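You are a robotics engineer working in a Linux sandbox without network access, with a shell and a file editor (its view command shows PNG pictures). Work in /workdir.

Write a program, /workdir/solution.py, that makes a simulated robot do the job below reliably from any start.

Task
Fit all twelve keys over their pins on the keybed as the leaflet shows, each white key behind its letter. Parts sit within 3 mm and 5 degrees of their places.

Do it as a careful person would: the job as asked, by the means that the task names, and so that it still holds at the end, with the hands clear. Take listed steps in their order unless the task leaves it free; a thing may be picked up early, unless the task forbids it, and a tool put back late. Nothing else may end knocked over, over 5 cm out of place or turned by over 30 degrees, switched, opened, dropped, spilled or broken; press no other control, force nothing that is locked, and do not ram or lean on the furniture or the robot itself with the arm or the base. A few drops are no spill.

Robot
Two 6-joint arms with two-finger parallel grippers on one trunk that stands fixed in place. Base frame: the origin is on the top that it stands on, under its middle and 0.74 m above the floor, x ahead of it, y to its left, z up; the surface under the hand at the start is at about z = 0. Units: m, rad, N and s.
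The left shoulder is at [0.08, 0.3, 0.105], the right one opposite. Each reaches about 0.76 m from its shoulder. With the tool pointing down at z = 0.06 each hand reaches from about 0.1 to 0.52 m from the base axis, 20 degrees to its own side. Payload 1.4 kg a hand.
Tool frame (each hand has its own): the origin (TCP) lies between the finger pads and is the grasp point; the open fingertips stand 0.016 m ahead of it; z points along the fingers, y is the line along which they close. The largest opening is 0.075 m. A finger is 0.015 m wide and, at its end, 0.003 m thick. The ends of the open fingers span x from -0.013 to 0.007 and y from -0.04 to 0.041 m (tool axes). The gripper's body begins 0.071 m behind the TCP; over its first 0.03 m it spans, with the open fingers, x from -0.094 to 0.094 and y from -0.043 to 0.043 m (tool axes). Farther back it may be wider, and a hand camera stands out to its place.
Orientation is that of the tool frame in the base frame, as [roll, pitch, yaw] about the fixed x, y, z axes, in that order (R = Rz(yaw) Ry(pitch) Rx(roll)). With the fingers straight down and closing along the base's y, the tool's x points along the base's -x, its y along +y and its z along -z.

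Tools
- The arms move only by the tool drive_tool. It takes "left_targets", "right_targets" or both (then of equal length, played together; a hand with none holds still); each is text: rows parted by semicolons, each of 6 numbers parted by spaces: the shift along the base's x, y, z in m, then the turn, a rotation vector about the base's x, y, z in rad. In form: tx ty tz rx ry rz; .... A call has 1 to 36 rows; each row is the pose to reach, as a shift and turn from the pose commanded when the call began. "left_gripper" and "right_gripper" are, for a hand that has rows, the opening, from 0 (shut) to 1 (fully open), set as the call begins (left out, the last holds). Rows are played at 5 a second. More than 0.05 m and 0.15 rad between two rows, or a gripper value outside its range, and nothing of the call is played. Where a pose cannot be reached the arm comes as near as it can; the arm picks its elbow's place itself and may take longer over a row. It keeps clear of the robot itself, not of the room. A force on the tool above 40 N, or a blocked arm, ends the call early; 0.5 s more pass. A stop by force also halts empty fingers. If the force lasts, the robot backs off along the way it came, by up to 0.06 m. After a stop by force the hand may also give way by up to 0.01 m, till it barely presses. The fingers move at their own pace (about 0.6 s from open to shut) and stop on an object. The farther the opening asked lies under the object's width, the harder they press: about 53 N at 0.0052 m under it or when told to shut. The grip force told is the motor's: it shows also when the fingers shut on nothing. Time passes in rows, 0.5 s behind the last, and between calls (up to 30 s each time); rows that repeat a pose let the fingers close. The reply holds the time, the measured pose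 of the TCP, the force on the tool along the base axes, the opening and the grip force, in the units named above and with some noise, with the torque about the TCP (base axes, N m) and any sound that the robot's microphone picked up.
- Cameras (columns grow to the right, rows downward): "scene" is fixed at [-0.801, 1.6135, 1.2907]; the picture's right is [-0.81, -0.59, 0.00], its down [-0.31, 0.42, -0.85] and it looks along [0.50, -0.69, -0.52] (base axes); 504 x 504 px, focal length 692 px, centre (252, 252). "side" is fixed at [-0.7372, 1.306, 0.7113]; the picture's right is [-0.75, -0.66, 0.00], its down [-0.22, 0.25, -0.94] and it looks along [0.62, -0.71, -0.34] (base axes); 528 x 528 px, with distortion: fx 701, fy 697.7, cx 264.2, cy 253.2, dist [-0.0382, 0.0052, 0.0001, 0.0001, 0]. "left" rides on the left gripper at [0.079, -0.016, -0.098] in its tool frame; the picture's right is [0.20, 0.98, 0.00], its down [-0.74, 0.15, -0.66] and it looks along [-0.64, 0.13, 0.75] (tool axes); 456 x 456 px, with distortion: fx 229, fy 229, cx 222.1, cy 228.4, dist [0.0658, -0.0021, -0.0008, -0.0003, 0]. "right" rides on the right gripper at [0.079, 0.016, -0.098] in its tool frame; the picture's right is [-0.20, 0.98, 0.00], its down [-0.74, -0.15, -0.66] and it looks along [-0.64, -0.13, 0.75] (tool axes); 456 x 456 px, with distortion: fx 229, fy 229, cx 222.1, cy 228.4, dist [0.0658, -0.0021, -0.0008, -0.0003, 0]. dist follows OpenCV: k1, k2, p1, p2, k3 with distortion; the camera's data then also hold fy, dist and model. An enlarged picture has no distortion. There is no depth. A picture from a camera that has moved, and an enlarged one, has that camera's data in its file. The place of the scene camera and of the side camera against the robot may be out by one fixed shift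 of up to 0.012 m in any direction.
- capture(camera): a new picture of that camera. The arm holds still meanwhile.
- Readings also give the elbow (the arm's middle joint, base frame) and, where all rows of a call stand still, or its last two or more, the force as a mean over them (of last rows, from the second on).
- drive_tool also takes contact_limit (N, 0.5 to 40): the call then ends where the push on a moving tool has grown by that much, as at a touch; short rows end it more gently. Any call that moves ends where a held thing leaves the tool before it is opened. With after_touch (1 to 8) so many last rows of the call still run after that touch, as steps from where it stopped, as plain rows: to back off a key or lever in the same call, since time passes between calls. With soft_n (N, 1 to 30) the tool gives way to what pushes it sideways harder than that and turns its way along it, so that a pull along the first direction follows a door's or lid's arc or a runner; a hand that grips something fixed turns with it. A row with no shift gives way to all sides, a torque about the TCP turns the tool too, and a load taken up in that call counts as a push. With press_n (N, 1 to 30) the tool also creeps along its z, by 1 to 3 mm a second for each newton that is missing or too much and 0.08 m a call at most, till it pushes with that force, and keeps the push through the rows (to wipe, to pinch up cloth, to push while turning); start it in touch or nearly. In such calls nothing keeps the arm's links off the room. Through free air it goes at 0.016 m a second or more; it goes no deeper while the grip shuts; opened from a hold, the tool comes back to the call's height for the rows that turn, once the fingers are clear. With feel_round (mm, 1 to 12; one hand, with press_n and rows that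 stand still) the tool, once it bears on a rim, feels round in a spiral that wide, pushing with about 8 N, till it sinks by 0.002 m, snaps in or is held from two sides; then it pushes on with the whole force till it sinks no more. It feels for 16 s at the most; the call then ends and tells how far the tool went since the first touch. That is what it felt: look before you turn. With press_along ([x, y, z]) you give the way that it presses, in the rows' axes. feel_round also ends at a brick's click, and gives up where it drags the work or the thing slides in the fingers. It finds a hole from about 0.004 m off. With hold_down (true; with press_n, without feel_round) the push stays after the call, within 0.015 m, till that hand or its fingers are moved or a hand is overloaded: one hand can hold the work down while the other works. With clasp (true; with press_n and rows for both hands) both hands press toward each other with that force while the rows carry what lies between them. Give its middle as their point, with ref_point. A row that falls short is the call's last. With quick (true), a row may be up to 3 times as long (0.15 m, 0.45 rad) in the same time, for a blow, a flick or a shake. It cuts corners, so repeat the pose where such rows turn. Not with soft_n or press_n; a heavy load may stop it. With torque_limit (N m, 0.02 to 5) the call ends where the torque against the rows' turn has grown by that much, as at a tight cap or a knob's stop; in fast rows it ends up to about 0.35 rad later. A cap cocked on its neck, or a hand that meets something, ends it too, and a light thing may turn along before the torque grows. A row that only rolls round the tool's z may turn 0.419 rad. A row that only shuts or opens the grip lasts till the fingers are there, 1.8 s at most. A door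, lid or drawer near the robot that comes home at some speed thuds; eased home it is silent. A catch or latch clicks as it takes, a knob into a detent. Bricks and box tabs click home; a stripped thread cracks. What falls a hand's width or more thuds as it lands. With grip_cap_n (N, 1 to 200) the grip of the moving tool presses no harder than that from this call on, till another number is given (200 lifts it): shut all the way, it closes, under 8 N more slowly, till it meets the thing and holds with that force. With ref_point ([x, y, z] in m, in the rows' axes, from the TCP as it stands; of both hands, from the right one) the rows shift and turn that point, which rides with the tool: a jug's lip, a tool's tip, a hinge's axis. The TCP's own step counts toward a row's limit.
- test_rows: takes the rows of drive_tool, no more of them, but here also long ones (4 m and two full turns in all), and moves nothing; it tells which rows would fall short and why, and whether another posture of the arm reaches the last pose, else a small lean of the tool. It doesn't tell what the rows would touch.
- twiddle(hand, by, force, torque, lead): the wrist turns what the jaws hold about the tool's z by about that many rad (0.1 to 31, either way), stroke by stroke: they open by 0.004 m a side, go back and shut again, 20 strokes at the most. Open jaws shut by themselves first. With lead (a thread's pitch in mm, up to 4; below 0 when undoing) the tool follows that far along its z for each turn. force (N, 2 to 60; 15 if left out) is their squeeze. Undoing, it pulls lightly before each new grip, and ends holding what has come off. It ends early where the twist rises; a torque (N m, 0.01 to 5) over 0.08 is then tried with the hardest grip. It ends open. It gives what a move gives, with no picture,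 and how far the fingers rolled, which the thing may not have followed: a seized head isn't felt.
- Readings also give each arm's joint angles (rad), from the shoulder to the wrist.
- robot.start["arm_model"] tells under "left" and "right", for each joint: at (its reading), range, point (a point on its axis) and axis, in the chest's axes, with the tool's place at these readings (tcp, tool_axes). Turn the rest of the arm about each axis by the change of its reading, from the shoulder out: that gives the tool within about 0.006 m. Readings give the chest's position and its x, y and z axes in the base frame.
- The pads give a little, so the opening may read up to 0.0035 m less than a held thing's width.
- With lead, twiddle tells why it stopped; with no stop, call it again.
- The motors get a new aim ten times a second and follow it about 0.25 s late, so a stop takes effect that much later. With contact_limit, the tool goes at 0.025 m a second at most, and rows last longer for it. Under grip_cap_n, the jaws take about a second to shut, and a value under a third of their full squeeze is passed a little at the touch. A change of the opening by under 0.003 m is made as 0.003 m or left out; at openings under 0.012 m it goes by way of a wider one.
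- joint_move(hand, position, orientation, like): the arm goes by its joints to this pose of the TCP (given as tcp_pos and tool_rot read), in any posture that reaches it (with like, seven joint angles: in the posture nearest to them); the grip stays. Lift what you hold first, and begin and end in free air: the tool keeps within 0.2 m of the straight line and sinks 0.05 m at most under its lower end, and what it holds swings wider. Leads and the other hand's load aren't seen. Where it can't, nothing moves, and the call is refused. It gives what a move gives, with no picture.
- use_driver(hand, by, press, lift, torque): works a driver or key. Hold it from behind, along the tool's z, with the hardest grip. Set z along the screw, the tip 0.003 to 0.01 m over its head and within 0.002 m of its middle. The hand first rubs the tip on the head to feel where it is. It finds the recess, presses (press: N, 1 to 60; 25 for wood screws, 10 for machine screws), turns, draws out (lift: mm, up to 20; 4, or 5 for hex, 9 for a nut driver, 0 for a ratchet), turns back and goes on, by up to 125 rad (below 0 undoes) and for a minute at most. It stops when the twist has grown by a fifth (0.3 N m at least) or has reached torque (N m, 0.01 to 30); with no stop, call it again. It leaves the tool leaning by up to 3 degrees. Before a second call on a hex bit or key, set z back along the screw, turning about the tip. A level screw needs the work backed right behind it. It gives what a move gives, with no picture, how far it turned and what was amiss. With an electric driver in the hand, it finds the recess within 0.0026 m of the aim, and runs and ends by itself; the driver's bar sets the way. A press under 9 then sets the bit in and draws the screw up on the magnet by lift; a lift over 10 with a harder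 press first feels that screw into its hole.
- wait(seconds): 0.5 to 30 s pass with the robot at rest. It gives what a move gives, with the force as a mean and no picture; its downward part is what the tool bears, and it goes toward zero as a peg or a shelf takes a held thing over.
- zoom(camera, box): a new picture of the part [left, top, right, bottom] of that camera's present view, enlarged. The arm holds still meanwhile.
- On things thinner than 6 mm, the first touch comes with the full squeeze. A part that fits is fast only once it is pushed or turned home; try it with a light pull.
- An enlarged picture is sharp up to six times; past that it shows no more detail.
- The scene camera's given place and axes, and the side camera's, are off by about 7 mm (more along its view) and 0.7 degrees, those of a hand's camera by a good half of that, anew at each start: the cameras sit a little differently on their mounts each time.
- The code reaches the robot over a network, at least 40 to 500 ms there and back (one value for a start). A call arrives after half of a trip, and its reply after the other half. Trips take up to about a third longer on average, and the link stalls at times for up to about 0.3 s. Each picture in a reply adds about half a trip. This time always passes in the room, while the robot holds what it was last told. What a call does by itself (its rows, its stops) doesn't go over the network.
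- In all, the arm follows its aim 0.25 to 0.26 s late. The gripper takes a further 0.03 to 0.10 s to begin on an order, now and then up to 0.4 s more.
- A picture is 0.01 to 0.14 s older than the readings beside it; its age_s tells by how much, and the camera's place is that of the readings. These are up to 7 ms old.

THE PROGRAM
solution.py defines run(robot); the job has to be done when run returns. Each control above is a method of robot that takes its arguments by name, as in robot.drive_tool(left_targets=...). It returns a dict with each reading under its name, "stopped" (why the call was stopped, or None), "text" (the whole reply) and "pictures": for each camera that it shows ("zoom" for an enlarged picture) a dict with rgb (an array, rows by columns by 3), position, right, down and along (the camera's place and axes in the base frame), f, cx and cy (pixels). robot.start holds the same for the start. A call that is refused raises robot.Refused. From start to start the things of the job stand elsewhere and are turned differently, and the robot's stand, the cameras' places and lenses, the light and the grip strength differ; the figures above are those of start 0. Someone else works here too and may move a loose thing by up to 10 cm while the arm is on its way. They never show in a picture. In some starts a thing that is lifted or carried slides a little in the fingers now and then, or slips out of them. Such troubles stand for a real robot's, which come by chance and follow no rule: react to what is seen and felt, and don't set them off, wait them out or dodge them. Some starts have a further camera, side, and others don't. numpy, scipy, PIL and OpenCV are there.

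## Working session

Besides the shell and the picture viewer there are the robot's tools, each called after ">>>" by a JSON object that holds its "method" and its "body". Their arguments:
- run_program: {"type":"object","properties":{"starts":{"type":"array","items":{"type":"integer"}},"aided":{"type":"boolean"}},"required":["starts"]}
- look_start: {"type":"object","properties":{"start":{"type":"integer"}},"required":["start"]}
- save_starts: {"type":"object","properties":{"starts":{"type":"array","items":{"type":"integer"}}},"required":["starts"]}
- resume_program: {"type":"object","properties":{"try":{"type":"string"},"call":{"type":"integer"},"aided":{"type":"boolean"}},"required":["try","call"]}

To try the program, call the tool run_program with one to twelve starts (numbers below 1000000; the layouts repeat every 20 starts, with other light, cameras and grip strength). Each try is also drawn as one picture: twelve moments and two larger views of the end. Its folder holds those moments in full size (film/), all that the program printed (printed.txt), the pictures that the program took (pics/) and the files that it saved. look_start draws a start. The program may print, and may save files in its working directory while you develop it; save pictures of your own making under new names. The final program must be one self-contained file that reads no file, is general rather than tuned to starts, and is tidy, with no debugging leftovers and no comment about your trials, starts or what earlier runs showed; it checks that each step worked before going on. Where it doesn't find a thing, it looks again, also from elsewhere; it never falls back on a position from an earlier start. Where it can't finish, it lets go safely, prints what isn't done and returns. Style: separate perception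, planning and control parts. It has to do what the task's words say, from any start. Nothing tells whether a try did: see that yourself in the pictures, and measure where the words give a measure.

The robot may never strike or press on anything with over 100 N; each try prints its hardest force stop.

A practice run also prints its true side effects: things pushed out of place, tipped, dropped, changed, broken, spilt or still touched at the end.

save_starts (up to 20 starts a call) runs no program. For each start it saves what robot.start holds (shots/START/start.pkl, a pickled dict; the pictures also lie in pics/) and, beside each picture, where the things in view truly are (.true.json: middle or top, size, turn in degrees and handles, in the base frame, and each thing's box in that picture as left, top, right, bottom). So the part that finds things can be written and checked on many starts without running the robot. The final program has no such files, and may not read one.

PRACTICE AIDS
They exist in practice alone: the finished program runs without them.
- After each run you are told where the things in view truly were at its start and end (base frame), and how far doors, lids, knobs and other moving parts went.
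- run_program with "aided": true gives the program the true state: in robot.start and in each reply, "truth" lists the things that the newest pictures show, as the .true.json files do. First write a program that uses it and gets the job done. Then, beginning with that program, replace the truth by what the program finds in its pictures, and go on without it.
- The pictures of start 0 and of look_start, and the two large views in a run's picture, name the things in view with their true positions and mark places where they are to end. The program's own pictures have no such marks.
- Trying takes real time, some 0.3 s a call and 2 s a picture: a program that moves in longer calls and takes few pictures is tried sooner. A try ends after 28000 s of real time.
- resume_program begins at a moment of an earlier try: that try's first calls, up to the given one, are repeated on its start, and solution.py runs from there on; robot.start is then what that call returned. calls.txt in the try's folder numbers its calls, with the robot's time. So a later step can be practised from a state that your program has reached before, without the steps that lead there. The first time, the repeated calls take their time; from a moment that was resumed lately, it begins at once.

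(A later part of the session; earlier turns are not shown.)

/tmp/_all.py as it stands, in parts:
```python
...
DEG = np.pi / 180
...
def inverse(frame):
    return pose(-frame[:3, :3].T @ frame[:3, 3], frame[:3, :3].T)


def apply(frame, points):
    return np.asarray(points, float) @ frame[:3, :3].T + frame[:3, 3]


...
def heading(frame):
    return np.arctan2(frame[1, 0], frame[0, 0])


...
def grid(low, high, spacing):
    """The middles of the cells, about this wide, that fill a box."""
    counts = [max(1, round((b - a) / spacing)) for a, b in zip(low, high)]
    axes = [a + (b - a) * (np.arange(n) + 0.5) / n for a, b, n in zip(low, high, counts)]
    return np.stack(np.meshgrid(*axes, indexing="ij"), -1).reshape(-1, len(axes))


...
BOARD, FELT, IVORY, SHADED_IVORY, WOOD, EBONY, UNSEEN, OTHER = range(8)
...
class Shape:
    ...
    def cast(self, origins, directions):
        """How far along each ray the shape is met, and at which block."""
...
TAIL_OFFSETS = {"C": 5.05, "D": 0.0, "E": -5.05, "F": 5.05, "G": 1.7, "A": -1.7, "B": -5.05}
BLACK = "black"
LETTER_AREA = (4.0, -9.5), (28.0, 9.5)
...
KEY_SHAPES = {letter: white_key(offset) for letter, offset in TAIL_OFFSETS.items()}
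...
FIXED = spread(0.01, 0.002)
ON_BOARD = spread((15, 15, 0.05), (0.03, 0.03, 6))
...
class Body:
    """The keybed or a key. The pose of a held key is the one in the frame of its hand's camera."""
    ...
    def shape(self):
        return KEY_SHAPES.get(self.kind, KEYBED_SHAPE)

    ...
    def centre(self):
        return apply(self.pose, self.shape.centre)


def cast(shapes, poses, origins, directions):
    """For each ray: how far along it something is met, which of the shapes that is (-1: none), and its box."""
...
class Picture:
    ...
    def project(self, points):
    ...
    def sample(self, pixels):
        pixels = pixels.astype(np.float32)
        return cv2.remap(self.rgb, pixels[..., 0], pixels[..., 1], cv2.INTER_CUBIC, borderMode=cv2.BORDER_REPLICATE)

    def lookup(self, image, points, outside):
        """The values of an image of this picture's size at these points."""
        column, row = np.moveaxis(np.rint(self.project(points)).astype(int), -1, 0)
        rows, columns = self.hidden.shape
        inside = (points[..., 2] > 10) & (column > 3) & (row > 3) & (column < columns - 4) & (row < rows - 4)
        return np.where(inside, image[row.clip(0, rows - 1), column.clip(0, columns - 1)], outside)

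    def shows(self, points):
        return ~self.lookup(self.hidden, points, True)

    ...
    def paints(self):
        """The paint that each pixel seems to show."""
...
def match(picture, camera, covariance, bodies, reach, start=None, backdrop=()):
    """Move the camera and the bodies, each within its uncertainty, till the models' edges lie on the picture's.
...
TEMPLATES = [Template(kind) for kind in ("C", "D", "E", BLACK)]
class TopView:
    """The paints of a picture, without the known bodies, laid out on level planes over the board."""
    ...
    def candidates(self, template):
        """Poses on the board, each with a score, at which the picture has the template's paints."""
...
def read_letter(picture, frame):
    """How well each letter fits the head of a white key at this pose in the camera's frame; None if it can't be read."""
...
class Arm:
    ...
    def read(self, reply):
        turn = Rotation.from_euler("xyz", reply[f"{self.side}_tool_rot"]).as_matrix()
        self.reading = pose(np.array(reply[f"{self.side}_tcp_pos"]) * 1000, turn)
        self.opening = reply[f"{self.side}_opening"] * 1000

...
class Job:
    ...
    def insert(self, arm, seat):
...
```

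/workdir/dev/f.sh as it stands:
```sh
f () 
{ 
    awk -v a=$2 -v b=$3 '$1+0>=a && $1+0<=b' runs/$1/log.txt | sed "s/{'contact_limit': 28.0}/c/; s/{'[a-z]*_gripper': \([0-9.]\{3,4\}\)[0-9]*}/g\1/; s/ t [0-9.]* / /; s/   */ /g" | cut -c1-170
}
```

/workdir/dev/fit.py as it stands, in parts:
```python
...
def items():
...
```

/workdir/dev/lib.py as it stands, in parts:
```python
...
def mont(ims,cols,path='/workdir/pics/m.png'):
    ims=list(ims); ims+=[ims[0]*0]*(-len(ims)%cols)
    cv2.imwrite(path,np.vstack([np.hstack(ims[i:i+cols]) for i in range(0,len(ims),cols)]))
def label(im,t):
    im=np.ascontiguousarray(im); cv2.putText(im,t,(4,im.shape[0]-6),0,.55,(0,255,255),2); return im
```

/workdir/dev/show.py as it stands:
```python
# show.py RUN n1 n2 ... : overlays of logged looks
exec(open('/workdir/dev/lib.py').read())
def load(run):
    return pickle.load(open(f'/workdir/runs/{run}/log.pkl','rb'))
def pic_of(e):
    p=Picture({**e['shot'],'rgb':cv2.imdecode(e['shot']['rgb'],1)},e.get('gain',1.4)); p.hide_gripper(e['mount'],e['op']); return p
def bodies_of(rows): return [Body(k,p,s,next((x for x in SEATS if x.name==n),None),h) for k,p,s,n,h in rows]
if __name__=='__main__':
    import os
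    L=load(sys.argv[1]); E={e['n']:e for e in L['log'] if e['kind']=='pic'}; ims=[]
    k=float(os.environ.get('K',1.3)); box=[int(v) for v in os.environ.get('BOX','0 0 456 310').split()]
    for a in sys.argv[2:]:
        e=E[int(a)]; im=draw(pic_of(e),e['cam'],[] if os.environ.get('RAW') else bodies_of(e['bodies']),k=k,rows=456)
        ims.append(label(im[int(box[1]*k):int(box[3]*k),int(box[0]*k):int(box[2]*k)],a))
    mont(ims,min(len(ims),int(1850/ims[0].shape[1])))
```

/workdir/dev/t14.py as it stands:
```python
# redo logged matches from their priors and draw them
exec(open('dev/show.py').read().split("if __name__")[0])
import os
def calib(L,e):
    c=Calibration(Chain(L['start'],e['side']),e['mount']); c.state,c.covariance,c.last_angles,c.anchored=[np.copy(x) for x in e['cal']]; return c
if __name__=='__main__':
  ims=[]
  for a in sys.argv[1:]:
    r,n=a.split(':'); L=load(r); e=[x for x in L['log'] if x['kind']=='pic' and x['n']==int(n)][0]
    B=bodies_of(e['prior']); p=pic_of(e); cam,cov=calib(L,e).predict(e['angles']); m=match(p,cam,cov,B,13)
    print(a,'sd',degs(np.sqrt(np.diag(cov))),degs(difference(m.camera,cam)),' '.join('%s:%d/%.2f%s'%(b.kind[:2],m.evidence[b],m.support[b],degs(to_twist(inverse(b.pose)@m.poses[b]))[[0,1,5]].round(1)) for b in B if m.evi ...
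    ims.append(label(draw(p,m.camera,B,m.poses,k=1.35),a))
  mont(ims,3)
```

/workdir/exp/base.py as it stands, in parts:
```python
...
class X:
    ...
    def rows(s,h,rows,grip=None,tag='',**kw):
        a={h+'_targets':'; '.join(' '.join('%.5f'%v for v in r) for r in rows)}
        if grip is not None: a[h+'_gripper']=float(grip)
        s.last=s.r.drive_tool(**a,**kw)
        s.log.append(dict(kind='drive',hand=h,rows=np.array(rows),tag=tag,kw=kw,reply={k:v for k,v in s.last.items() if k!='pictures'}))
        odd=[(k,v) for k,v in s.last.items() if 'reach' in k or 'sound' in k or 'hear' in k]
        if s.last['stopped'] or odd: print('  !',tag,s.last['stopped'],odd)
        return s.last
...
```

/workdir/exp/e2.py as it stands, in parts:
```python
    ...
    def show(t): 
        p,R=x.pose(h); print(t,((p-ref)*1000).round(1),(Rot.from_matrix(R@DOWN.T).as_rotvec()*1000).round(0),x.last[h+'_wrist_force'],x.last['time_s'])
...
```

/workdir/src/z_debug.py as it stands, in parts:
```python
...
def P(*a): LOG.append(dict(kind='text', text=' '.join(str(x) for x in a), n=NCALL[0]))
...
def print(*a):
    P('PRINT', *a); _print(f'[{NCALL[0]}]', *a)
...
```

View /workdir/pics/m1.png

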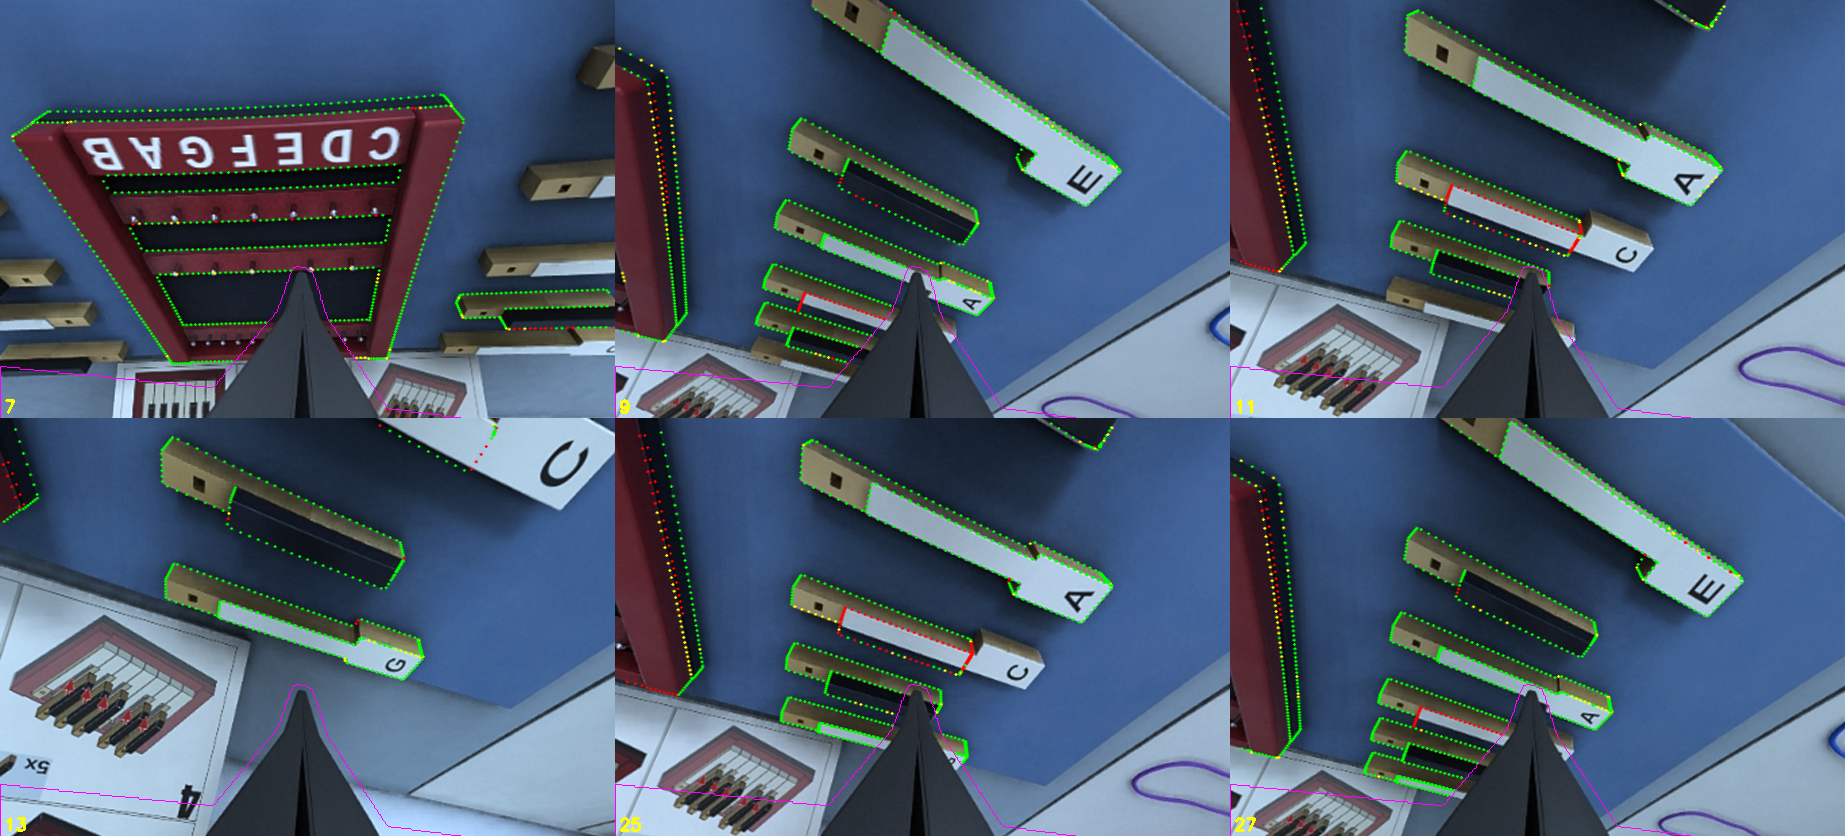

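View /workdir/pics/m.png

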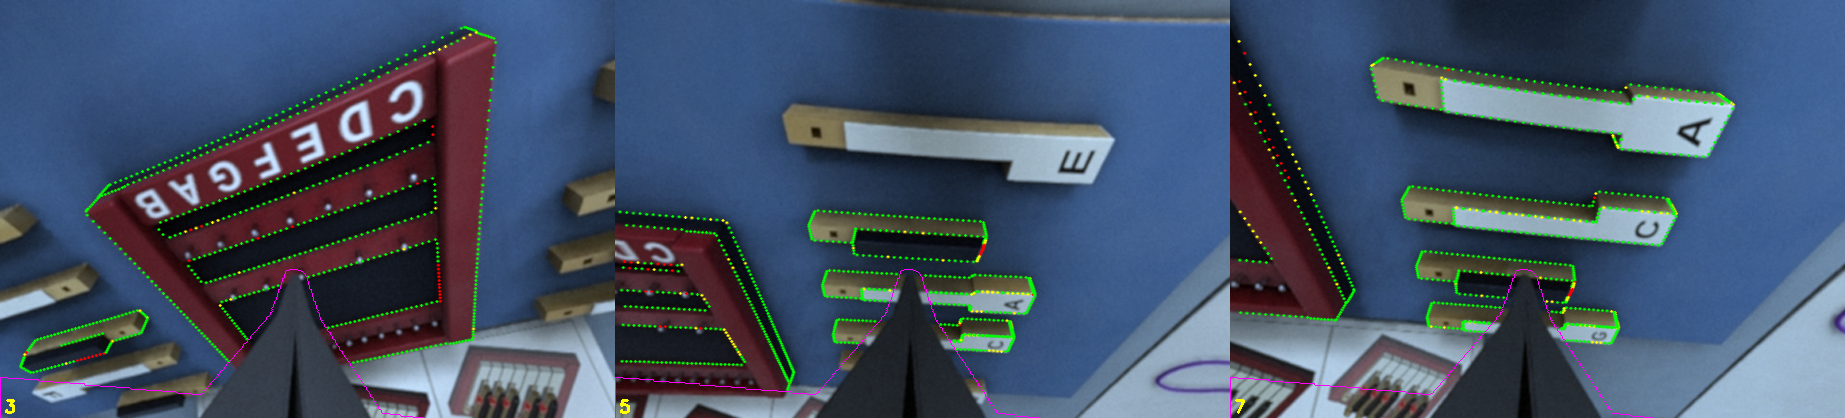

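```bash
cd /workdir && cat dev/lib.py dev/t16.py dev/snap.py; ls runs
```

```text
import pickle,sys,time,glob
src=''.join(open(f).read() for f in sorted(glob.glob('/workdir/src/[a-y]_*.py')))
open('/tmp/_all.py','w').write(src)
exec(compile(src,'/tmp/_all.py','exec'))
np.set_printoptions(precision=2,suppress=True,linewidth=220)
def toolpose(r,h): return pose(np.array(r[h+'_tcp_pos'])*1000,Rotation.from_euler('xyz',r[h+'_tool_rot']).as_matrix())
def campose(d): return pose(np.array(d['position'])*1000,Rotation.from_matrix(np.array([d['right'],d['down'],d['along']]).T).as_matrix())
def degs(t): return t*[1,1,1,1/DEG,1/DEG,1/DEG]
def draw(pic,camera,bodies,poses=None,k=2,rows=340):
    im=cv2.resize((pic.rgb*.85).clip(0,255).astype(np.uint8)[:,:,::-1],None,fx=k,fy=k,interpolation=cv2.INTER_CUBIC)
    if bodies:
        P=[(poses or {}).get(b,b.pose) for b in bodies]; P=[p if b.held else inverse(camera)@p for b,p in zip(bodies,P)]
        o,l,t,w,c,_=expected_edges(pic,[b.shape for b in bodies],P,len(P))
        if len(o):
            pts=np.array([apply(P[i],x) for i,x in zip(o,l)]); e=pic.find_edges(pts,t,w,c,2); m=e.misses(pts)
            for q,r in zip(pic.project(pts),m): cv2.circle(im,tuple((((q+.5)*k-.5)*16).astype(int)),int(10*min(k,3.5)),(0,255,0) if abs(r)<.5 else (0,255,255) if abs(r)<1.2 else (0,0,255),-1,cv2.LINE_AA,4)
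    cs,_=cv2.findContours(cv2.resize(np.uint8(pic.hidden),None,fx=k,fy=k),cv2.RETR_LIST,cv2.CHAIN_APPROX_NONE); cv2.drawContours(im,cs,-1,(255,0,255),1)
    return im[:int(rows*k)]
def mont(ims,cols,path='/workdir/pics/m.png'):
    ims=list(ims); ims+=[ims[0]*0]*(-len(ims)%cols)
    cv2.imwrite(path,np.vstack([np.hstack(ims[i:i+cols]) for i in range(0,len(ims),cols)]))
def label(im,t):
    im=np.ascontiguousarray(im); cv2.putText(im,t,(4,im.shape[0]-6),0,.55,(0,255,255),2); return im
# replay logged looks through Scene.update
exec(open('dev/t14.py').read().split("if __name__=='__main__':\n  ims")[0])
def replay(a,focus=None,explore=False,slack=None):
    r,n=a.split(':'); L=load(r); e=[x for x in L['log'] if x['kind']=='pic' and x['n']==int(n)][0]
    B=bodies_of(e['prior']); sc=Scene(); sc.keybed=B[0]; sc.keys=B[1:]; held=next((b for b in B if b.held),None); p=pic_of(e)
    f=held if focus=='held' else next((b for b in B if b.seat and b.slack[2,2]>4),None) if focus else None
    t=time.time(); m=sc.update(p,calib(L,e),e['angles'],held,f,explore)
    print(a,'%.1fs %.2f'%(time.time()-t,m.overall),' '.join('%s%s:%d/%.2f'%('' if b in B else '+',b.kind[:2],m.evidence[b],m.support[b]) for b in m.support if m.evidence[b]>15), hole_errors(f.kind,f.pose,m.poses[f]).ravel() if f else '')
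    return label(draw(p,m.camera,list(m.poses),m.poses,k=1.35),a)
if __name__=='__main__':
    mont([replay(a,os.environ.get('FOCUS'),bool(os.environ.get('EXPLORE'))) for a in sys.argv[1:]],3)
exec(open('/workdir/dev/show.py').read().split("if __name__")[0])
def restore(run,n=10**6):
    L=load(run); s=[e for e in L['log'] if e['kind']=='snap' and e['n']<=n][-1]
    sc=Scene(); B=bodies_of(s['bodies']); sc.keybed=B[0]; sc.keys=B[1:]; sc.ground=s['ground']; C={}
    for k,a in s['arms'].items():
        C[k]=Calibration(Chain(L['start'],k),a['mount']); vars(C[k]).update(a['cal'])
    return sc,C,s
002_start6
003_start6
004_start6
005_start6
006_start3
006_start6
007_start0
007_start1
007_start2
007_start3
007_start4
007_start5
007_start7
007_start8
008_start1
009_start2
009_start3
009_start4
010_start0
010_start1
010_start2
010_start3
011_start2
012_start3
012_start4
013_start0
013_start1
013_start10
013_start9
014_start11
014_start12
014_start13
014_start14
014_start15
014_start16
014_start20
014_start6
```

```bash
cd /workdir && cat dev/t14.py; cat > dev/t17.py <<'E'
# letter scores for all white keys in the logged looks (by the identities known at the time)
exec(open('/workdir/dev/show.py').read().split("if __name__")[0])
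import os
out=[]
for r in sorted(os.listdir('runs')):
    if r[:3] not in ('013','014'): continue
    L=load(r)
    for e in L['log']:
        if e['kind']!='pic': continue
        p=None
        for b in bodies_of(e['bodies']):
            if b.kind in TAIL_OFFSETS and not b.held and not b.seat:
                p=p or pic_of(e); fr=inverse(e['cam'])@b.pose
                (front, right), (rear, left) = LETTER_AREA
                spots = np.moveaxis(np.mgrid[rear:front:-0.25, left:right:-0.25], 0, -1)
                pts = apply(fr, np.insert(spots, 2, 19.6, axis=2))
                if p.shows(pts).mean()<.97: continue
                px=p.project(pts); area=cv2.contourArea(np.float32([px[0,0],px[0,-1],px[-1,-1],px[-1,0]]))
                out.append((r,e['n'],b.kind,p.sample(px).mean(2),area,read_letter(p,fr)))
pickle.dump(out,open('dev/letters.pkl','wb')); print(len(out))
for k in 'CDEFGAB':
    o=[x for x in out if x[2]==k and x[5]]
    for lo,hi in((0,300),(300,600),(600,1200),(1200,1e9)):
        q=[x for x in o if lo<=x[4]<hi]
        if not q: continue
        own=np.array([x[5][k] for x in q]); oth=np.array([max(v for l,v in x[5].items() if l!=k) for x in q])
        print(k,lo,len(q),'own',np.percentile(own,(5,50)),'margin',np.percentile(own-oth,(0,5,50)),'ok %.2f'%np.mean((own>.7)&(own-oth>.05)),'wrong',int(((oth>.7)&(oth-own>.05)).sum()))
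E
python dev/t17.py
```

```text
# redo logged matches from their priors and draw them
exec(open('dev/show.py').read().split("if __name__")[0])
import os
def calib(L,e):
    c=Calibration(Chain(L['start'],e['side']),e['mount']); c.state,c.covariance,c.last_angles,c.anchored=[np.copy(x) for x in e['cal']]; return c
if __name__=='__main__':
  ims=[]
  for a in sys.argv[1:]:
    r,n=a.split(':'); L=load(r); e=[x for x in L['log'] if x['kind']=='pic' and x['n']==int(n)][0]
    B=bodies_of(e['prior']); p=pic_of(e); cam,cov=calib(L,e).predict(e['angles']); m=match(p,cam,cov,B,13)
    print(a,'sd',degs(np.sqrt(np.diag(cov))),degs(difference(m.camera,cam)),' '.join('%s:%d/%.2f%s'%(b.kind[:2],m.evidence[b],m.support[b],degs(to_twist(inverse(b.pose)@m.poses[b]))[[0,1,5]].round(1)) for b in B if m.evidence[b]>20))
    ims.append(label(draw(p,m.camera,B,m.poses,k=1.35),a))
  mont(ims,3)
653
C 0 14 own [0.42 0.77] margin [-0.09 -0.07  0.17] ok 0.64 wrong 0
C 300 11 own [0.93 0.96] margin [0.13 0.14 0.15] ok 1.00 wrong 0
C 600 1 own [0.98 0.98] margin [0.14 0.14 0.14] ok 1.00 wrong 0
C 1200 31 own [0.96 0.98] margin [0.13 0.13 0.14] ok 1.00 wrong 0
D 300 12 own [0.96 0.98] margin [0.27 0.27 0.28] ok 1.00 wrong 0
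D 600 4 own [0.99 0.99] margin [0.26 0.26 0.27] ok 1.00 wrong 0
D 1200 87 own [0.99 0.99] margin [0.21 0.25 0.28] ok 1.00 wrong 0
E 600 9 own [0.93 0.94] margin [0.15 0.15 0.18] ok 1.00 wrong 0
E 1200 23 own [0.93 0.94] margin [0.18 0.18 0.2 ] ok 1.00 wrong 0
F 0 9 own [0.65 0.78] margin [0.24 0.25 0.28] ok 0.89 wrong 0
F 300 18 own [0.8  0.83] margin [0.25 0.25 0.26] ok 1.00 wrong 0
F 600 13 own [0.83 0.85] margin [0.25 0.25 0.25] ok 1.00 wrong 0
F 1200 35 own [0.84 0.85] margin [0.25 0.25 0.25] ok 1.00 wrong 0
G 0 140 own [0.35 0.63] margin [-0.7   0.05  0.12] ok 0.36 wrong 0
G 300 16 own [0.88 0.93] margin [0.11 0.11 0.12] ok 1.00 wrong 0
G 600 4 own [0.93 0.94] margin [0.12 0.12 0.12] ok 1.00 wrong 0
G 1200 30 own [0.92 0.94] margin [0.11 0.11 0.12] ok 1.00 wrong 0
A 0 12 own [0.79 0.89] margin [0.94 0.95 1.07] ok 1.00 wrong 0
A 300 12 own [0.89 0.91] margin [1.   1.04 1.1 ] ok 1.00 wrong 0
A 600 17 own [0.9  0.91] margin [1.   1.01 1.06] ok 1.00 wrong 0
A 1200 59 own [0.91 0.92] margin [1.02 1.04 1.07] ok 1.00 wrong 0
B 0 8 own [0.21 0.83] margin [-0.04 -0.03  0.15] ok 0.75 wrong 0
B 300 11 own [0.67 0.82] margin [0.1  0.1  0.13] ok 0.82 wrong 0
B 600 18 own [0.92 0.94] margin [0.23 0.24 0.26] ok 1.00 wrong 0
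B 1200 58 own [0.91 0.92] margin [0.21 0.22 0.24] ok 1.00 wrong 0
```

```bash
cd /workdir && cat > dev/t18.py <<'E'
# trace new_keys on a logged look
exec(open('dev/t14.py').read().split("if __name__=='__main__':\n  ims")[0])
ims=[]
for a in sys.argv[1:]:
    r,n=a.split(':'); L=load(r); e=[x for x in L['log'] if x['kind']=='pic' and x['n']==int(n)][0]
    B=bodies_of(e['prior']); p=pic_of(e); cam=e['cam']
    view=TopView(p,cam,B)
    for t in TEMPLATES:
        for s,f in view.candidates(t):
            k=Body(t.kind,f,ON_BOARD); m=match(p,cam,FIXED,[k],13,backdrop=B); lt=read_letter(p,inverse(cam)@m.poses[k]) if t.kind!=BLACK else None
            print(a,t.kind,'%.2f'%s,f[:2,3],'%.0f'%(heading(f)/DEG),m.evidence.get(k),'%.2f'%m.support.get(k,0),m.poses[k][:2,3],lt and {x:round(y,2) for x,y in lt.items()})
    pal=np.array([(200,120,40),(60,40,200),(255,255,255),(150,150,150),(60,170,200),(0,0,0),(255,0,255),(0,255,0)],np.uint8)
    ims.append(label(pal[view.paints],a))
mont(ims,4)
E
python dev/t18.py 014_start13:5 014_start13:94 014_start14:5 014_start20:9; source dev/f.sh;  f 014_start14 0 18 | grep -v drive | head -12
```

```text
014_start13:5 C 0.93 [177.6  379.64] -87 190 0.28 [180.35 380.07] {'C': 0.47, 'D': 0.34, 'E': 0.83, 'F': 0.66, 'G': 0.32, 'A': -0.16, 'B': 0.59}
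014_start13:5 C 0.87 [289.6  395.64] -87 176 0.74 [289.14 393.38] {'C': -0.22, 'D': -0.44, 'E': -0.25, 'F': -0.08, 'G': -0.16, 'A': 0.84, 'B': -0.45}
014_start13:5 C 0.79 [343.84 404.1 ] -90 147 0.99 [342.85 399.8 ] {'C': 0.78, 'D': 0.25, 'E': 0.32, 'F': 0.16, 'G': 0.57, 'A': -0.17, 'B': 0.09}
014_start13:5 C 0.78 [292.09 414.13] -93 184 0.17 [287.56 411.06] {'C': -0.12, 'D': -0.27, 'E': -0.41, 'F': -0.4, 'G': -0.09, 'A': 0.19, 'B': -0.25}
014_start13:5 C 0.76 [339.26 399.43] -81 147 0.99 [342.81 399.79] {'C': 0.78, 'D': 0.26, 'E': 0.32, 'F': 0.16, 'G': 0.58, 'A': -0.18, 'B': 0.1}
014_start13:5 D 0.94 [178.04 381.24] -84 199 0.44 [180.15 380.03] {'C': 0.43, 'D': 0.39, 'E': 0.91, 'F': 0.74, 'G': 0.3, 'A': -0.19, 'B': 0.64}
014_start13:5 D 0.86 [288.04 391.24] -84 188 0.98 [287.86 393.12] {'C': -0.28, 'D': -0.48, 'E': -0.33, 'F': -0.17, 'G': -0.21, 'A': 0.88, 'B': -0.49}
014_start13:5 D 0.82 [344.26 401.89] -87 143 0.88 [342.15 399.79] {'C': 0.78, 'D': 0.24, 'E': 0.35, 'F': 0.17, 'G': 0.56, 'A': -0.18, 'B': 0.1}
014_start13:5 D 0.78 [290.5 410.1] -90 188 0.16 [285.73 410.32] {'C': -0.19, 'D': -0.22, 'E': -0.45, 'F': -0.39, 'G': -0.16, 'A': 0.19, 'B': -0.22}
014_start13:5 D 0.71 [179.   380.94] -63 174 0.18 [176.47 378.6 ] {'C': 0.35, 'D': -0.0, 'E': 0.21, 'F': 0.23, 'G': 0.32, 'A': 0.05, 'B': 0.11}
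014_start13:5 E 0.95 [180.67 381.73] -84 213 0.96 [179.52 379.93] {'C': 0.37, 'D': 0.38, 'E': 0.93, 'F': 0.75, 'G': 0.26, 'A': -0.22, 'B': 0.63}
014_start13:5 E 0.89 [286.47 392.89] -81 178 0.88 [288.   393.16] {'C': -0.3, 'D': -0.47, 'E': -0.36, 'F': -0.17, 'G': -0.2, 'A': 0.89, 'B': -0.47}
014_start13:5 E 0.77 [344.91 404.13] -87 138 0.81 [341.45 399.75] {'C': 0.79, 'D': 0.29, 'E': 0.37, 'F': 0.18, 'G': 0.58, 'A': -0.21, 'B': 0.13}
014_start13:5 E 0.75 [293.16 416.1 ] -90 186 0.12 [285.24 410.52] {'C': -0.2, 'D': -0.12, 'E': -0.43, 'F': -0.41, 'G': -0.15, 'A': 0.21, 'B': -0.14}
014_start13:5 E 0.71 [340.32 397.63] -78 138 0.82 [341.37 399.72] {'C': 0.77, 'D': 0.26, 'E': 0.31, 'F': 0.15, 'G': 0.56, 'A': -0.2, 'B': 0.08}
014_start13:5 black 1.00 [244.82 338.99] -87 136 0.99 [240.44 338.02] None
014_start13:5 black 0.79 [246.18 356.99] -93 127 0.14 [238.57 354.24] None
014_start13:5 black 0.77 [262.04 225.38] 108 127 0.82 [254.43 222.83] None
014_start13:5 black 0.75 [192.18 334.99] -93 108 0.27 [179.51 334.96] None
014_start13:5 black 0.70 [306.36 347.75] -66 62 0.27 [305.33 344.67] None
014_start13:94 C 0.93 [179.55 380.97] -87 193 0.27 [180.52 379.82] {'C': 0.45, 'D': 0.37, 'E': 0.88, 'F': 0.68, 'G': 0.32, 'A': -0.17, 'B': 0.61}
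014_start13:94 D 0.89 [184.21 377.21] -87 200 0.35 [180.48 379.78] {'C': 0.4, 'D': 0.41, 'E': 0.93, 'F': 0.74, 'G': 0.27, 'A': -0.22, 'B': 0.65}
014_start13:94 E 0.93 [182.62 381.05] -84 214 0.99 [180.1 379.8] {'C': 0.36, 'D': 0.4, 'E': 0.94, 'F': 0.76, 'G': 0.25, 'A': -0.24, 'B': 0.64}
014_start13:94 black 0.85 [192.45 332.46] -90 96 0.52 [181.52 330.67] None
014_start14:5 C 0.99 [330.85 403.26] -93 193 0.60 [332.68 403.45] {'C': -0.3, 'D': -0.43, 'E': -0.36, 'F': -0.11, 'G': -0.18, 'A': 0.88, 'B': -0.39}
014_start14:5 C 0.86 [386.6  403.23] -90 175 0.99 [386.59 403.09] {'C': 0.76, 'D': 0.22, 'E': 0.29, 'F': 0.14, 'G': 0.58, 'A': -0.16, 'B': 0.07}
014_start14:5 C 0.77 [337.3  420.02] -99 199 0.15 [333.06 413.97] {'C': -0.19, 'D': -0.25, 'E': -0.22, 'F': 0.1, 'G': -0.06, 'A': 0.68, 'B': -0.1}
014_start14:5 C 0.74 [540.11 151.81] 132 181 0.17 [523.72 158.69] None
014_start14:5 D 0.97 [333.5  403.02] -93 209 0.98 [331.55 403.35] {'C': -0.34, 'D': -0.47, 'E': -0.38, 'F': -0.2, 'G': -0.24, 'A': 0.9, 'B': -0.45}
014_start14:5 D 0.89 [391.26 403.23] -90 174 0.98 [386.07 403.01] {'C': 0.75, 'D': 0.2, 'E': 0.27, 'F': 0.12, 'G': 0.57, 'A': -0.17, 'B': 0.06}
014_start14:5 D 0.78 [546.31 152.35] 138 193 0.21 [530.17 161.43] None
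014_start14:5 D 0.75 [339.9  419.29] -99 207 0.15 [331.43 409.77] {'C': -0.33, 'D': -0.46, 'E': -0.39, 'F': -0.2, 'G': -0.23, 'A': 0.9, 'B': -0.45}
014_start14:5 D 0.74 [326.59 409.53] -72 190 0.26 [328.78 403.06] {'C': -0.36, 'D': -0.41, 'E': -0.49, 'F': -0.27, 'G': -0.22, 'A': 0.69, 'B': -0.33}
014_start14:5 D 0.73 [520.38 157.33] 129 183 0.16 [523.25 158.69] None
014_start14:5 D 0.70 [218.82 402.77] -69 171 0.21 [220.49 402.83] {'C': 0.33, 'D': -0.05, 'E': 0.21, 'F': 0.23, 'G': 0.3, 'A': 0.09, 'B': 0.12}
014_start14:5 E 0.99 [333.92 403.23] -90 201 0.86 [331.57 403.38] {'C': -0.37, 'D': -0.47, 'E': -0.45, 'F': -0.25, 'G': -0.26, 'A': 0.89, 'B': -0.44}
014_start14:5 E 0.87 [387.67 403.26] -87 170 0.74 [385.59 403.1 ] {'C': 0.74, 'D': 0.2, 'E': 0.26, 'F': 0.09, 'G': 0.55, 'A': -0.18, 'B': 0.05}
014_start14:5 E 0.76 [543.19 152.88] 138 191 0.19 [527.85 159.82] None
014_start14:5 E 0.73 [338.36 423.88] -96 205 0.15 [331.15 420.77] {'C': -0.1, 'D': -0.08, 'E': -0.38, 'F': -0.32, 'G': -0.1, 'A': 0.12, 'B': -0.12}
014_start14:5 black 0.97 [284.61 353.67] -96 129 0.94 [276.99 354.49] None
014_start14:5 black 0.75 [286.24 372.93] -99 101 0.49 [277.14 372.32] None
014_start14:5 black 0.74 [415.58 360.12] -87 62 0.98 [441.3  354.09] None
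014_start14:5 black 0.71 [429.92 355.67] -84 62 0.98 [441.37 354.09] None
014_start14:5 black 0.70 [274.94 239.35] 93 111 0.51 [276.53 236.09] None
014_start20:9 C 0.93 [322.89 451.19] -93 193 0.69 [322.86 451.51] {'C': -0.21, 'D': -0.27, 'E': -0.28, 'F': -0.09, 'G': -0.07, 'A': 0.87, 'B': -0.25}
014_start20:9 C 0.88 [206.64 451.16] -90 170 0.28 [212.35 448.96] {'C': 0.5, 'D': 0.34, 'E': 0.79, 'F': 0.62, 'G': 0.36, 'A': -0.15, 'B': 0.57}
014_start20:9 C 0.78 [380.64 453.16] -90 156 0.99 [376.94 452.53] None
014_start20:9 C 0.72 [405.56 469.  ] -105 159 0.13 [377.14 466.46] None
014_start20:9 C 0.71 [331.33 469.95] -99 188 0.17 [323.44 466.2 ] {'C': -0.06, 'D': -0.29, 'E': -0.39, 'F': -0.36, 'G': -0.02, 'A': 0.19, 'B': -0.27}
014_start20:9 D 0.96 [321.3  451.16] -90 189 0.99 [321.94 451.41] {'C': -0.24, 'D': -0.3, 'E': -0.32, 'F': -0.16, 'G': -0.12, 'A': 0.88, 'B': -0.3}
014_start20:9 D 0.87 [211.3  451.16] -90 180 0.42 [212.3  448.94] {'C': 0.43, 'D': 0.4, 'E': 0.92, 'F': 0.72, 'G': 0.3, 'A': -0.2, 'B': 0.65}
014_start20:9 D 0.78 [381.3  453.16] -90 152 0.55 [380.62 452.63] None
014_start20:9 D 0.71 [344.05 467.72] -102 195 0.13 [321.75 466.21] {'C': -0.09, 'D': -0.17, 'E': -0.44, 'F': -0.31, 'G': -0.05, 'A': 0.13, 'B': -0.2}
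014_start20:9 D 0.70 [402.05 471.72] -102 151 0.17 [381.82 470.15] None
014_start20:9 E 0.92 [319.71 451.19] -87 181 0.88 [321.71 451.47] {'C': -0.25, 'D': -0.29, 'E': -0.34, 'F': -0.17, 'G': -0.11, 'A': 0.87, 'B': -0.26}
014_start20:9 E 0.87 [215.96 451.16] -90 202 0.96 [212.08 449.03] {'C': 0.37, 'D': 0.4, 'E': 0.93, 'F': 0.75, 'G': 0.27, 'A': -0.24, 'B': 0.64}
014_start20:9 E 0.78 [379.71 453.19] -87 131 0.91 [387.03 452.74] None
014_start20:9 E 0.72 [414.57 466.58] -105 140 0.14 [387.07 466.63] None
014_start20:9 black 0.95 [269.3  400.19] -90 117 0.99 [268.49 401.24] None
014_start20:9 black 0.81 [383.3  406.19] -90 87 0.93 [383.15 403.56] None
014_start20:9 black 0.74 [278.28 418.86] -99 97 0.18 [268.24 418.57] None
014_start20:9 black 0.71 [276.28 284.46] 99 105 0.83 [270.65 285.33] None
 0 VIEW left (320, 70) 0.3
 3 look l 4.4s (-5.2 0.4 -2.8 -0.9 -2.2 -0.4) ke:525/0.98 +bl:89/0.98 
 3 VIEW left [274.02438316 313.28727224 0. ]
 5 look l 2.7s (0.3 -0.4 1.7 -0.7 -0.3 -0.2) ke:176/0.97 +A:208/0.99 +bl:129/0.94 +C:175/0.99 +bl:62/0.98 
 5 VIEW left [374.0224883 312.6716683 0. ]
 7 look l 5.7s (1.7 0.8 -0.3 0.1 0.1 0.0) ke:91/0.98 A:213/0.96 C:207/0.97 bl:122/0.97 
 7 VIEW left [474.02059344 312.05606436 0. ]
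 9 look l 2.4s (0.0 0.2 -0.2 0.1 0.2 -0.0) ke:23/0.96 bl:111/0.92 +G:212/0.99 
 9 VIEW right [332.89484273 72.61250095] -0.3
 12 look r 2.5s (-0.1 -0.1 -3.0 0.9 -1.1 3.7) ke:482/0.97 A:225/0.97 bl:64/0.95 C:228/0.99 bl:100/0.88 G:38/0.50 
 12 VIEW right [ 271.06948425 -166.70363244 0. ]
 14 look r 4.2s (-8.0 2.4 2.3 0.9 0.1 -0.0) ke:219/0.96 bl:61/0.90 +B:224/0.98 +bl:105/0.97 +D:189/0.99 
```

View /workdir/pics/m.png

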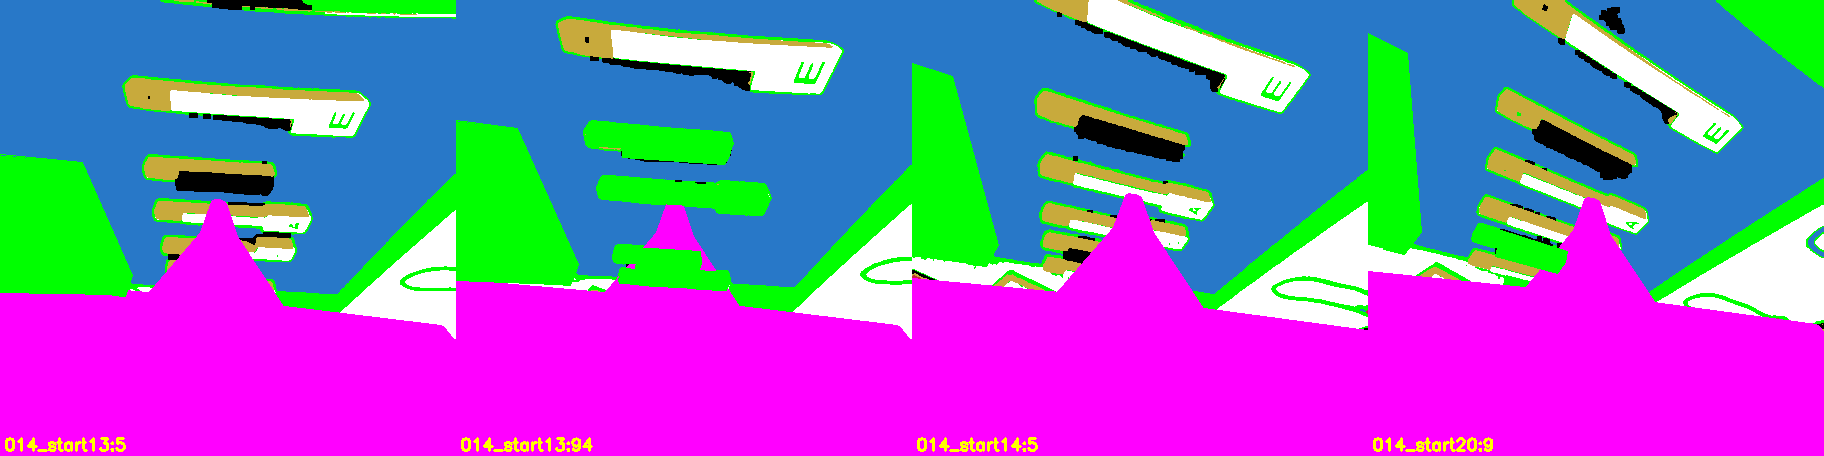

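```bash
cd /workdir && cat > dev/t19.py <<'E'
# paint agreement of the keys in logged looks
exec(open('/workdir/dev/show.py').read().split("if __name__")[0])
import os,collections
def core(kind):
    s=KEY_SHAPES[kind]; out=[]
    for c in s.corners.reshape(-1,8,3):
        lo,hi=c.min(0),c.max(0)
        if hi[0]-lo[0]>5: out.append(grid(lo,hi,5)*(1,0,0)+(lo+hi)/2*(0,1,1))
    return np.unique(np.concatenate(out),axis=0)
CORE={k:core(k) for k in KEY_SHAPES}
conf=collections.Counter(); rows=[]
for r in sorted(os.listdir('runs')):
    if r[:3] not in ('013','014'): continue
    L=load(r)
    for e in L['log']:
        if e['kind']!='pic' or e['n']%3: continue
        p=pic_of(e); pm=p.paints(); B=bodies_of(e['bodies']); P=[b.pose if b.held else inverse(e['cam'])@b.pose for b in B]; S=[b.shape for b in B]
        for i,b in enumerate(B):
            if b.kind=='keybed': continue
            pts=apply(P[i],CORE[b.kind]); seen=p.lookup(pm,pts,UNSEEN)
            if (seen!=UNSEEN).sum()<5: continue
            _,w,bl=cast(S,P,np.zeros(3),pts); told=(w==i)&(seen!=UNSEEN); ex=b.shape.paint[bl[told]]; seen=seen[told]
            for x,y in zip(ex,seen): conf[x,y]+=1
            t=seen!=OTHER
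            v=min((((seen==ex)&t&(ex==c)).sum()+3)/((t&(ex==c)).sum()+3) for c in (WOOD,IVORY,EBONY))
            rows.append((v,r,e['n'],b.kind,bool(b.seat),b.held,told.sum(),b.centre.round()))
N='BOARD FELT IVORY SH WOOD EBONY UNSEEN OTHER'.split()
for x in (IVORY,WOOD,EBONY,SHADED_IVORY): print(N[x],{N[y]:conf[x,y] for y in range(8) if conf[x,y]})
rows.sort(key=lambda x:x[0]); print(len(rows),np.percentile([x[0] for x in rows],(1,2,5,10,20)))
for x in rows[:45]: print('%.2f'%x[0],*x[1:])
E
python dev/t19.py
```

```text
IVORY {'IVORY': 52734, 'WOOD': 15, 'EBONY': 1219, 'OTHER': 5241}
WOOD {'BOARD': 3, 'FELT': 27, 'IVORY': 785, 'WOOD': 17395, 'EBONY': 790, 'OTHER': 992}
EBONY {'BOARD': 314, 'IVORY': 46, 'WOOD': 517, 'EBONY': 17329, 'OTHER': 270}
SH {'IVORY': 194, 'OTHER': 9}
2591 [0.28 0.38 0.63 0.82 0.94]
0.08 014_start20 39 black False False 40 [384. 348.  16.]
0.12 014_start12 174 E True False 57 [391.  91.  32.]
0.14 013_start1 165 E True False 54 [391.  71.  32.]
0.14 014_start12 189 E True False 54 [391.  92.  32.]
0.15 014_start16 156 D True False 55 [394. 109.  32.]
0.16 013_start0 414 black True False 29 [410. 154.  38.]
0.16 013_start1 318 A True False 37 [391.   1.  32.]
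0.18 013_start10 207 E True False 55 [384.  89.  32.]
0.18 014_start16 174 E True False 55 [392.  86.  32.]
0.20 013_start9 174 E True False 55 [389.  90.  32.]
0.21 013_start1 195 E True False 50 [391.  71.  32.]
0.22 013_start1 381 black True False 39 [416.  81.  38.]
0.22 013_start1 318 B True False 46 [391. -22.  32.]
0.23 014_start20 9 black False False 33 [384. 346.  16.]
0.24 013_start9 309 black True False 39 [412. 128.  38.]
0.24 013_start1 387 black True False 39 [416.  81.  38.]
0.25 013_start0 405 B True False 51 [386.  51.  32.]
0.25 013_start1 345 black True False 39 [416.  81.  38.]
0.25 013_start1 351 black True False 39 [416.  81.  38.]
0.25 013_start1 363 black True False 39 [416.  81.  38.]
0.25 013_start1 369 black True False 39 [416.  81.  38.]
0.26 014_start16 285 black True False 39 [419. 122.  38.]
0.26 014_start16 312 black True False 37 [419. 122.  38.]
0.27 013_start1 102 C True False 49 [391. 119.  32.]
0.27 014_start15 48 B False False 42 [ 274. -181.   10.]
0.27 014_start16 198 E True False 49 [392.  86.  32.]
0.28 013_start1 303 black True False 39 [416. 110.  38.]
0.28 013_start9 303 black True False 39 [412. 128.  38.]
0.28 013_start9 351 black True False 40 [413. 100.  38.]
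0.28 013_start9 360 black True False 40 [413. 100.  38.]
0.28 014_start11 336 black True False 39 [411.  98.  38.]
0.28 014_start16 330 black True False 39 [417.  94.  38.]
0.29 013_start9 198 E True False 54 [389.  90.  32.]
0.29 013_start1 375 black True False 39 [416.  81.  38.]
0.29 014_start12 345 black True False 39 [416. 100.  38.]
0.30 013_start0 387 black True False 40 [410. 183.  38.]
0.30 013_start1 396 black True False 39 [416.  81.  38.]
0.31 013_start0 396 black True False 40 [410. 154.  38.]
0.32 013_start10 354 black True False 39 [408. 100.  38.]
0.32 014_start11 303 black True False 39 [411. 126.  38.]
0.32 014_start11 327 black True False 39 [411.  98.  38.]
0.33 013_start0 381 G True False 22 [386.  98.  32.]
0.33 013_start0 393 black True False 40 [410. 154.  38.]
0.33 014_start12 96 C True False 53 [392. 139.  32.]
0.33 014_start20 27 black False False 33 [384. 346.  16.]
```

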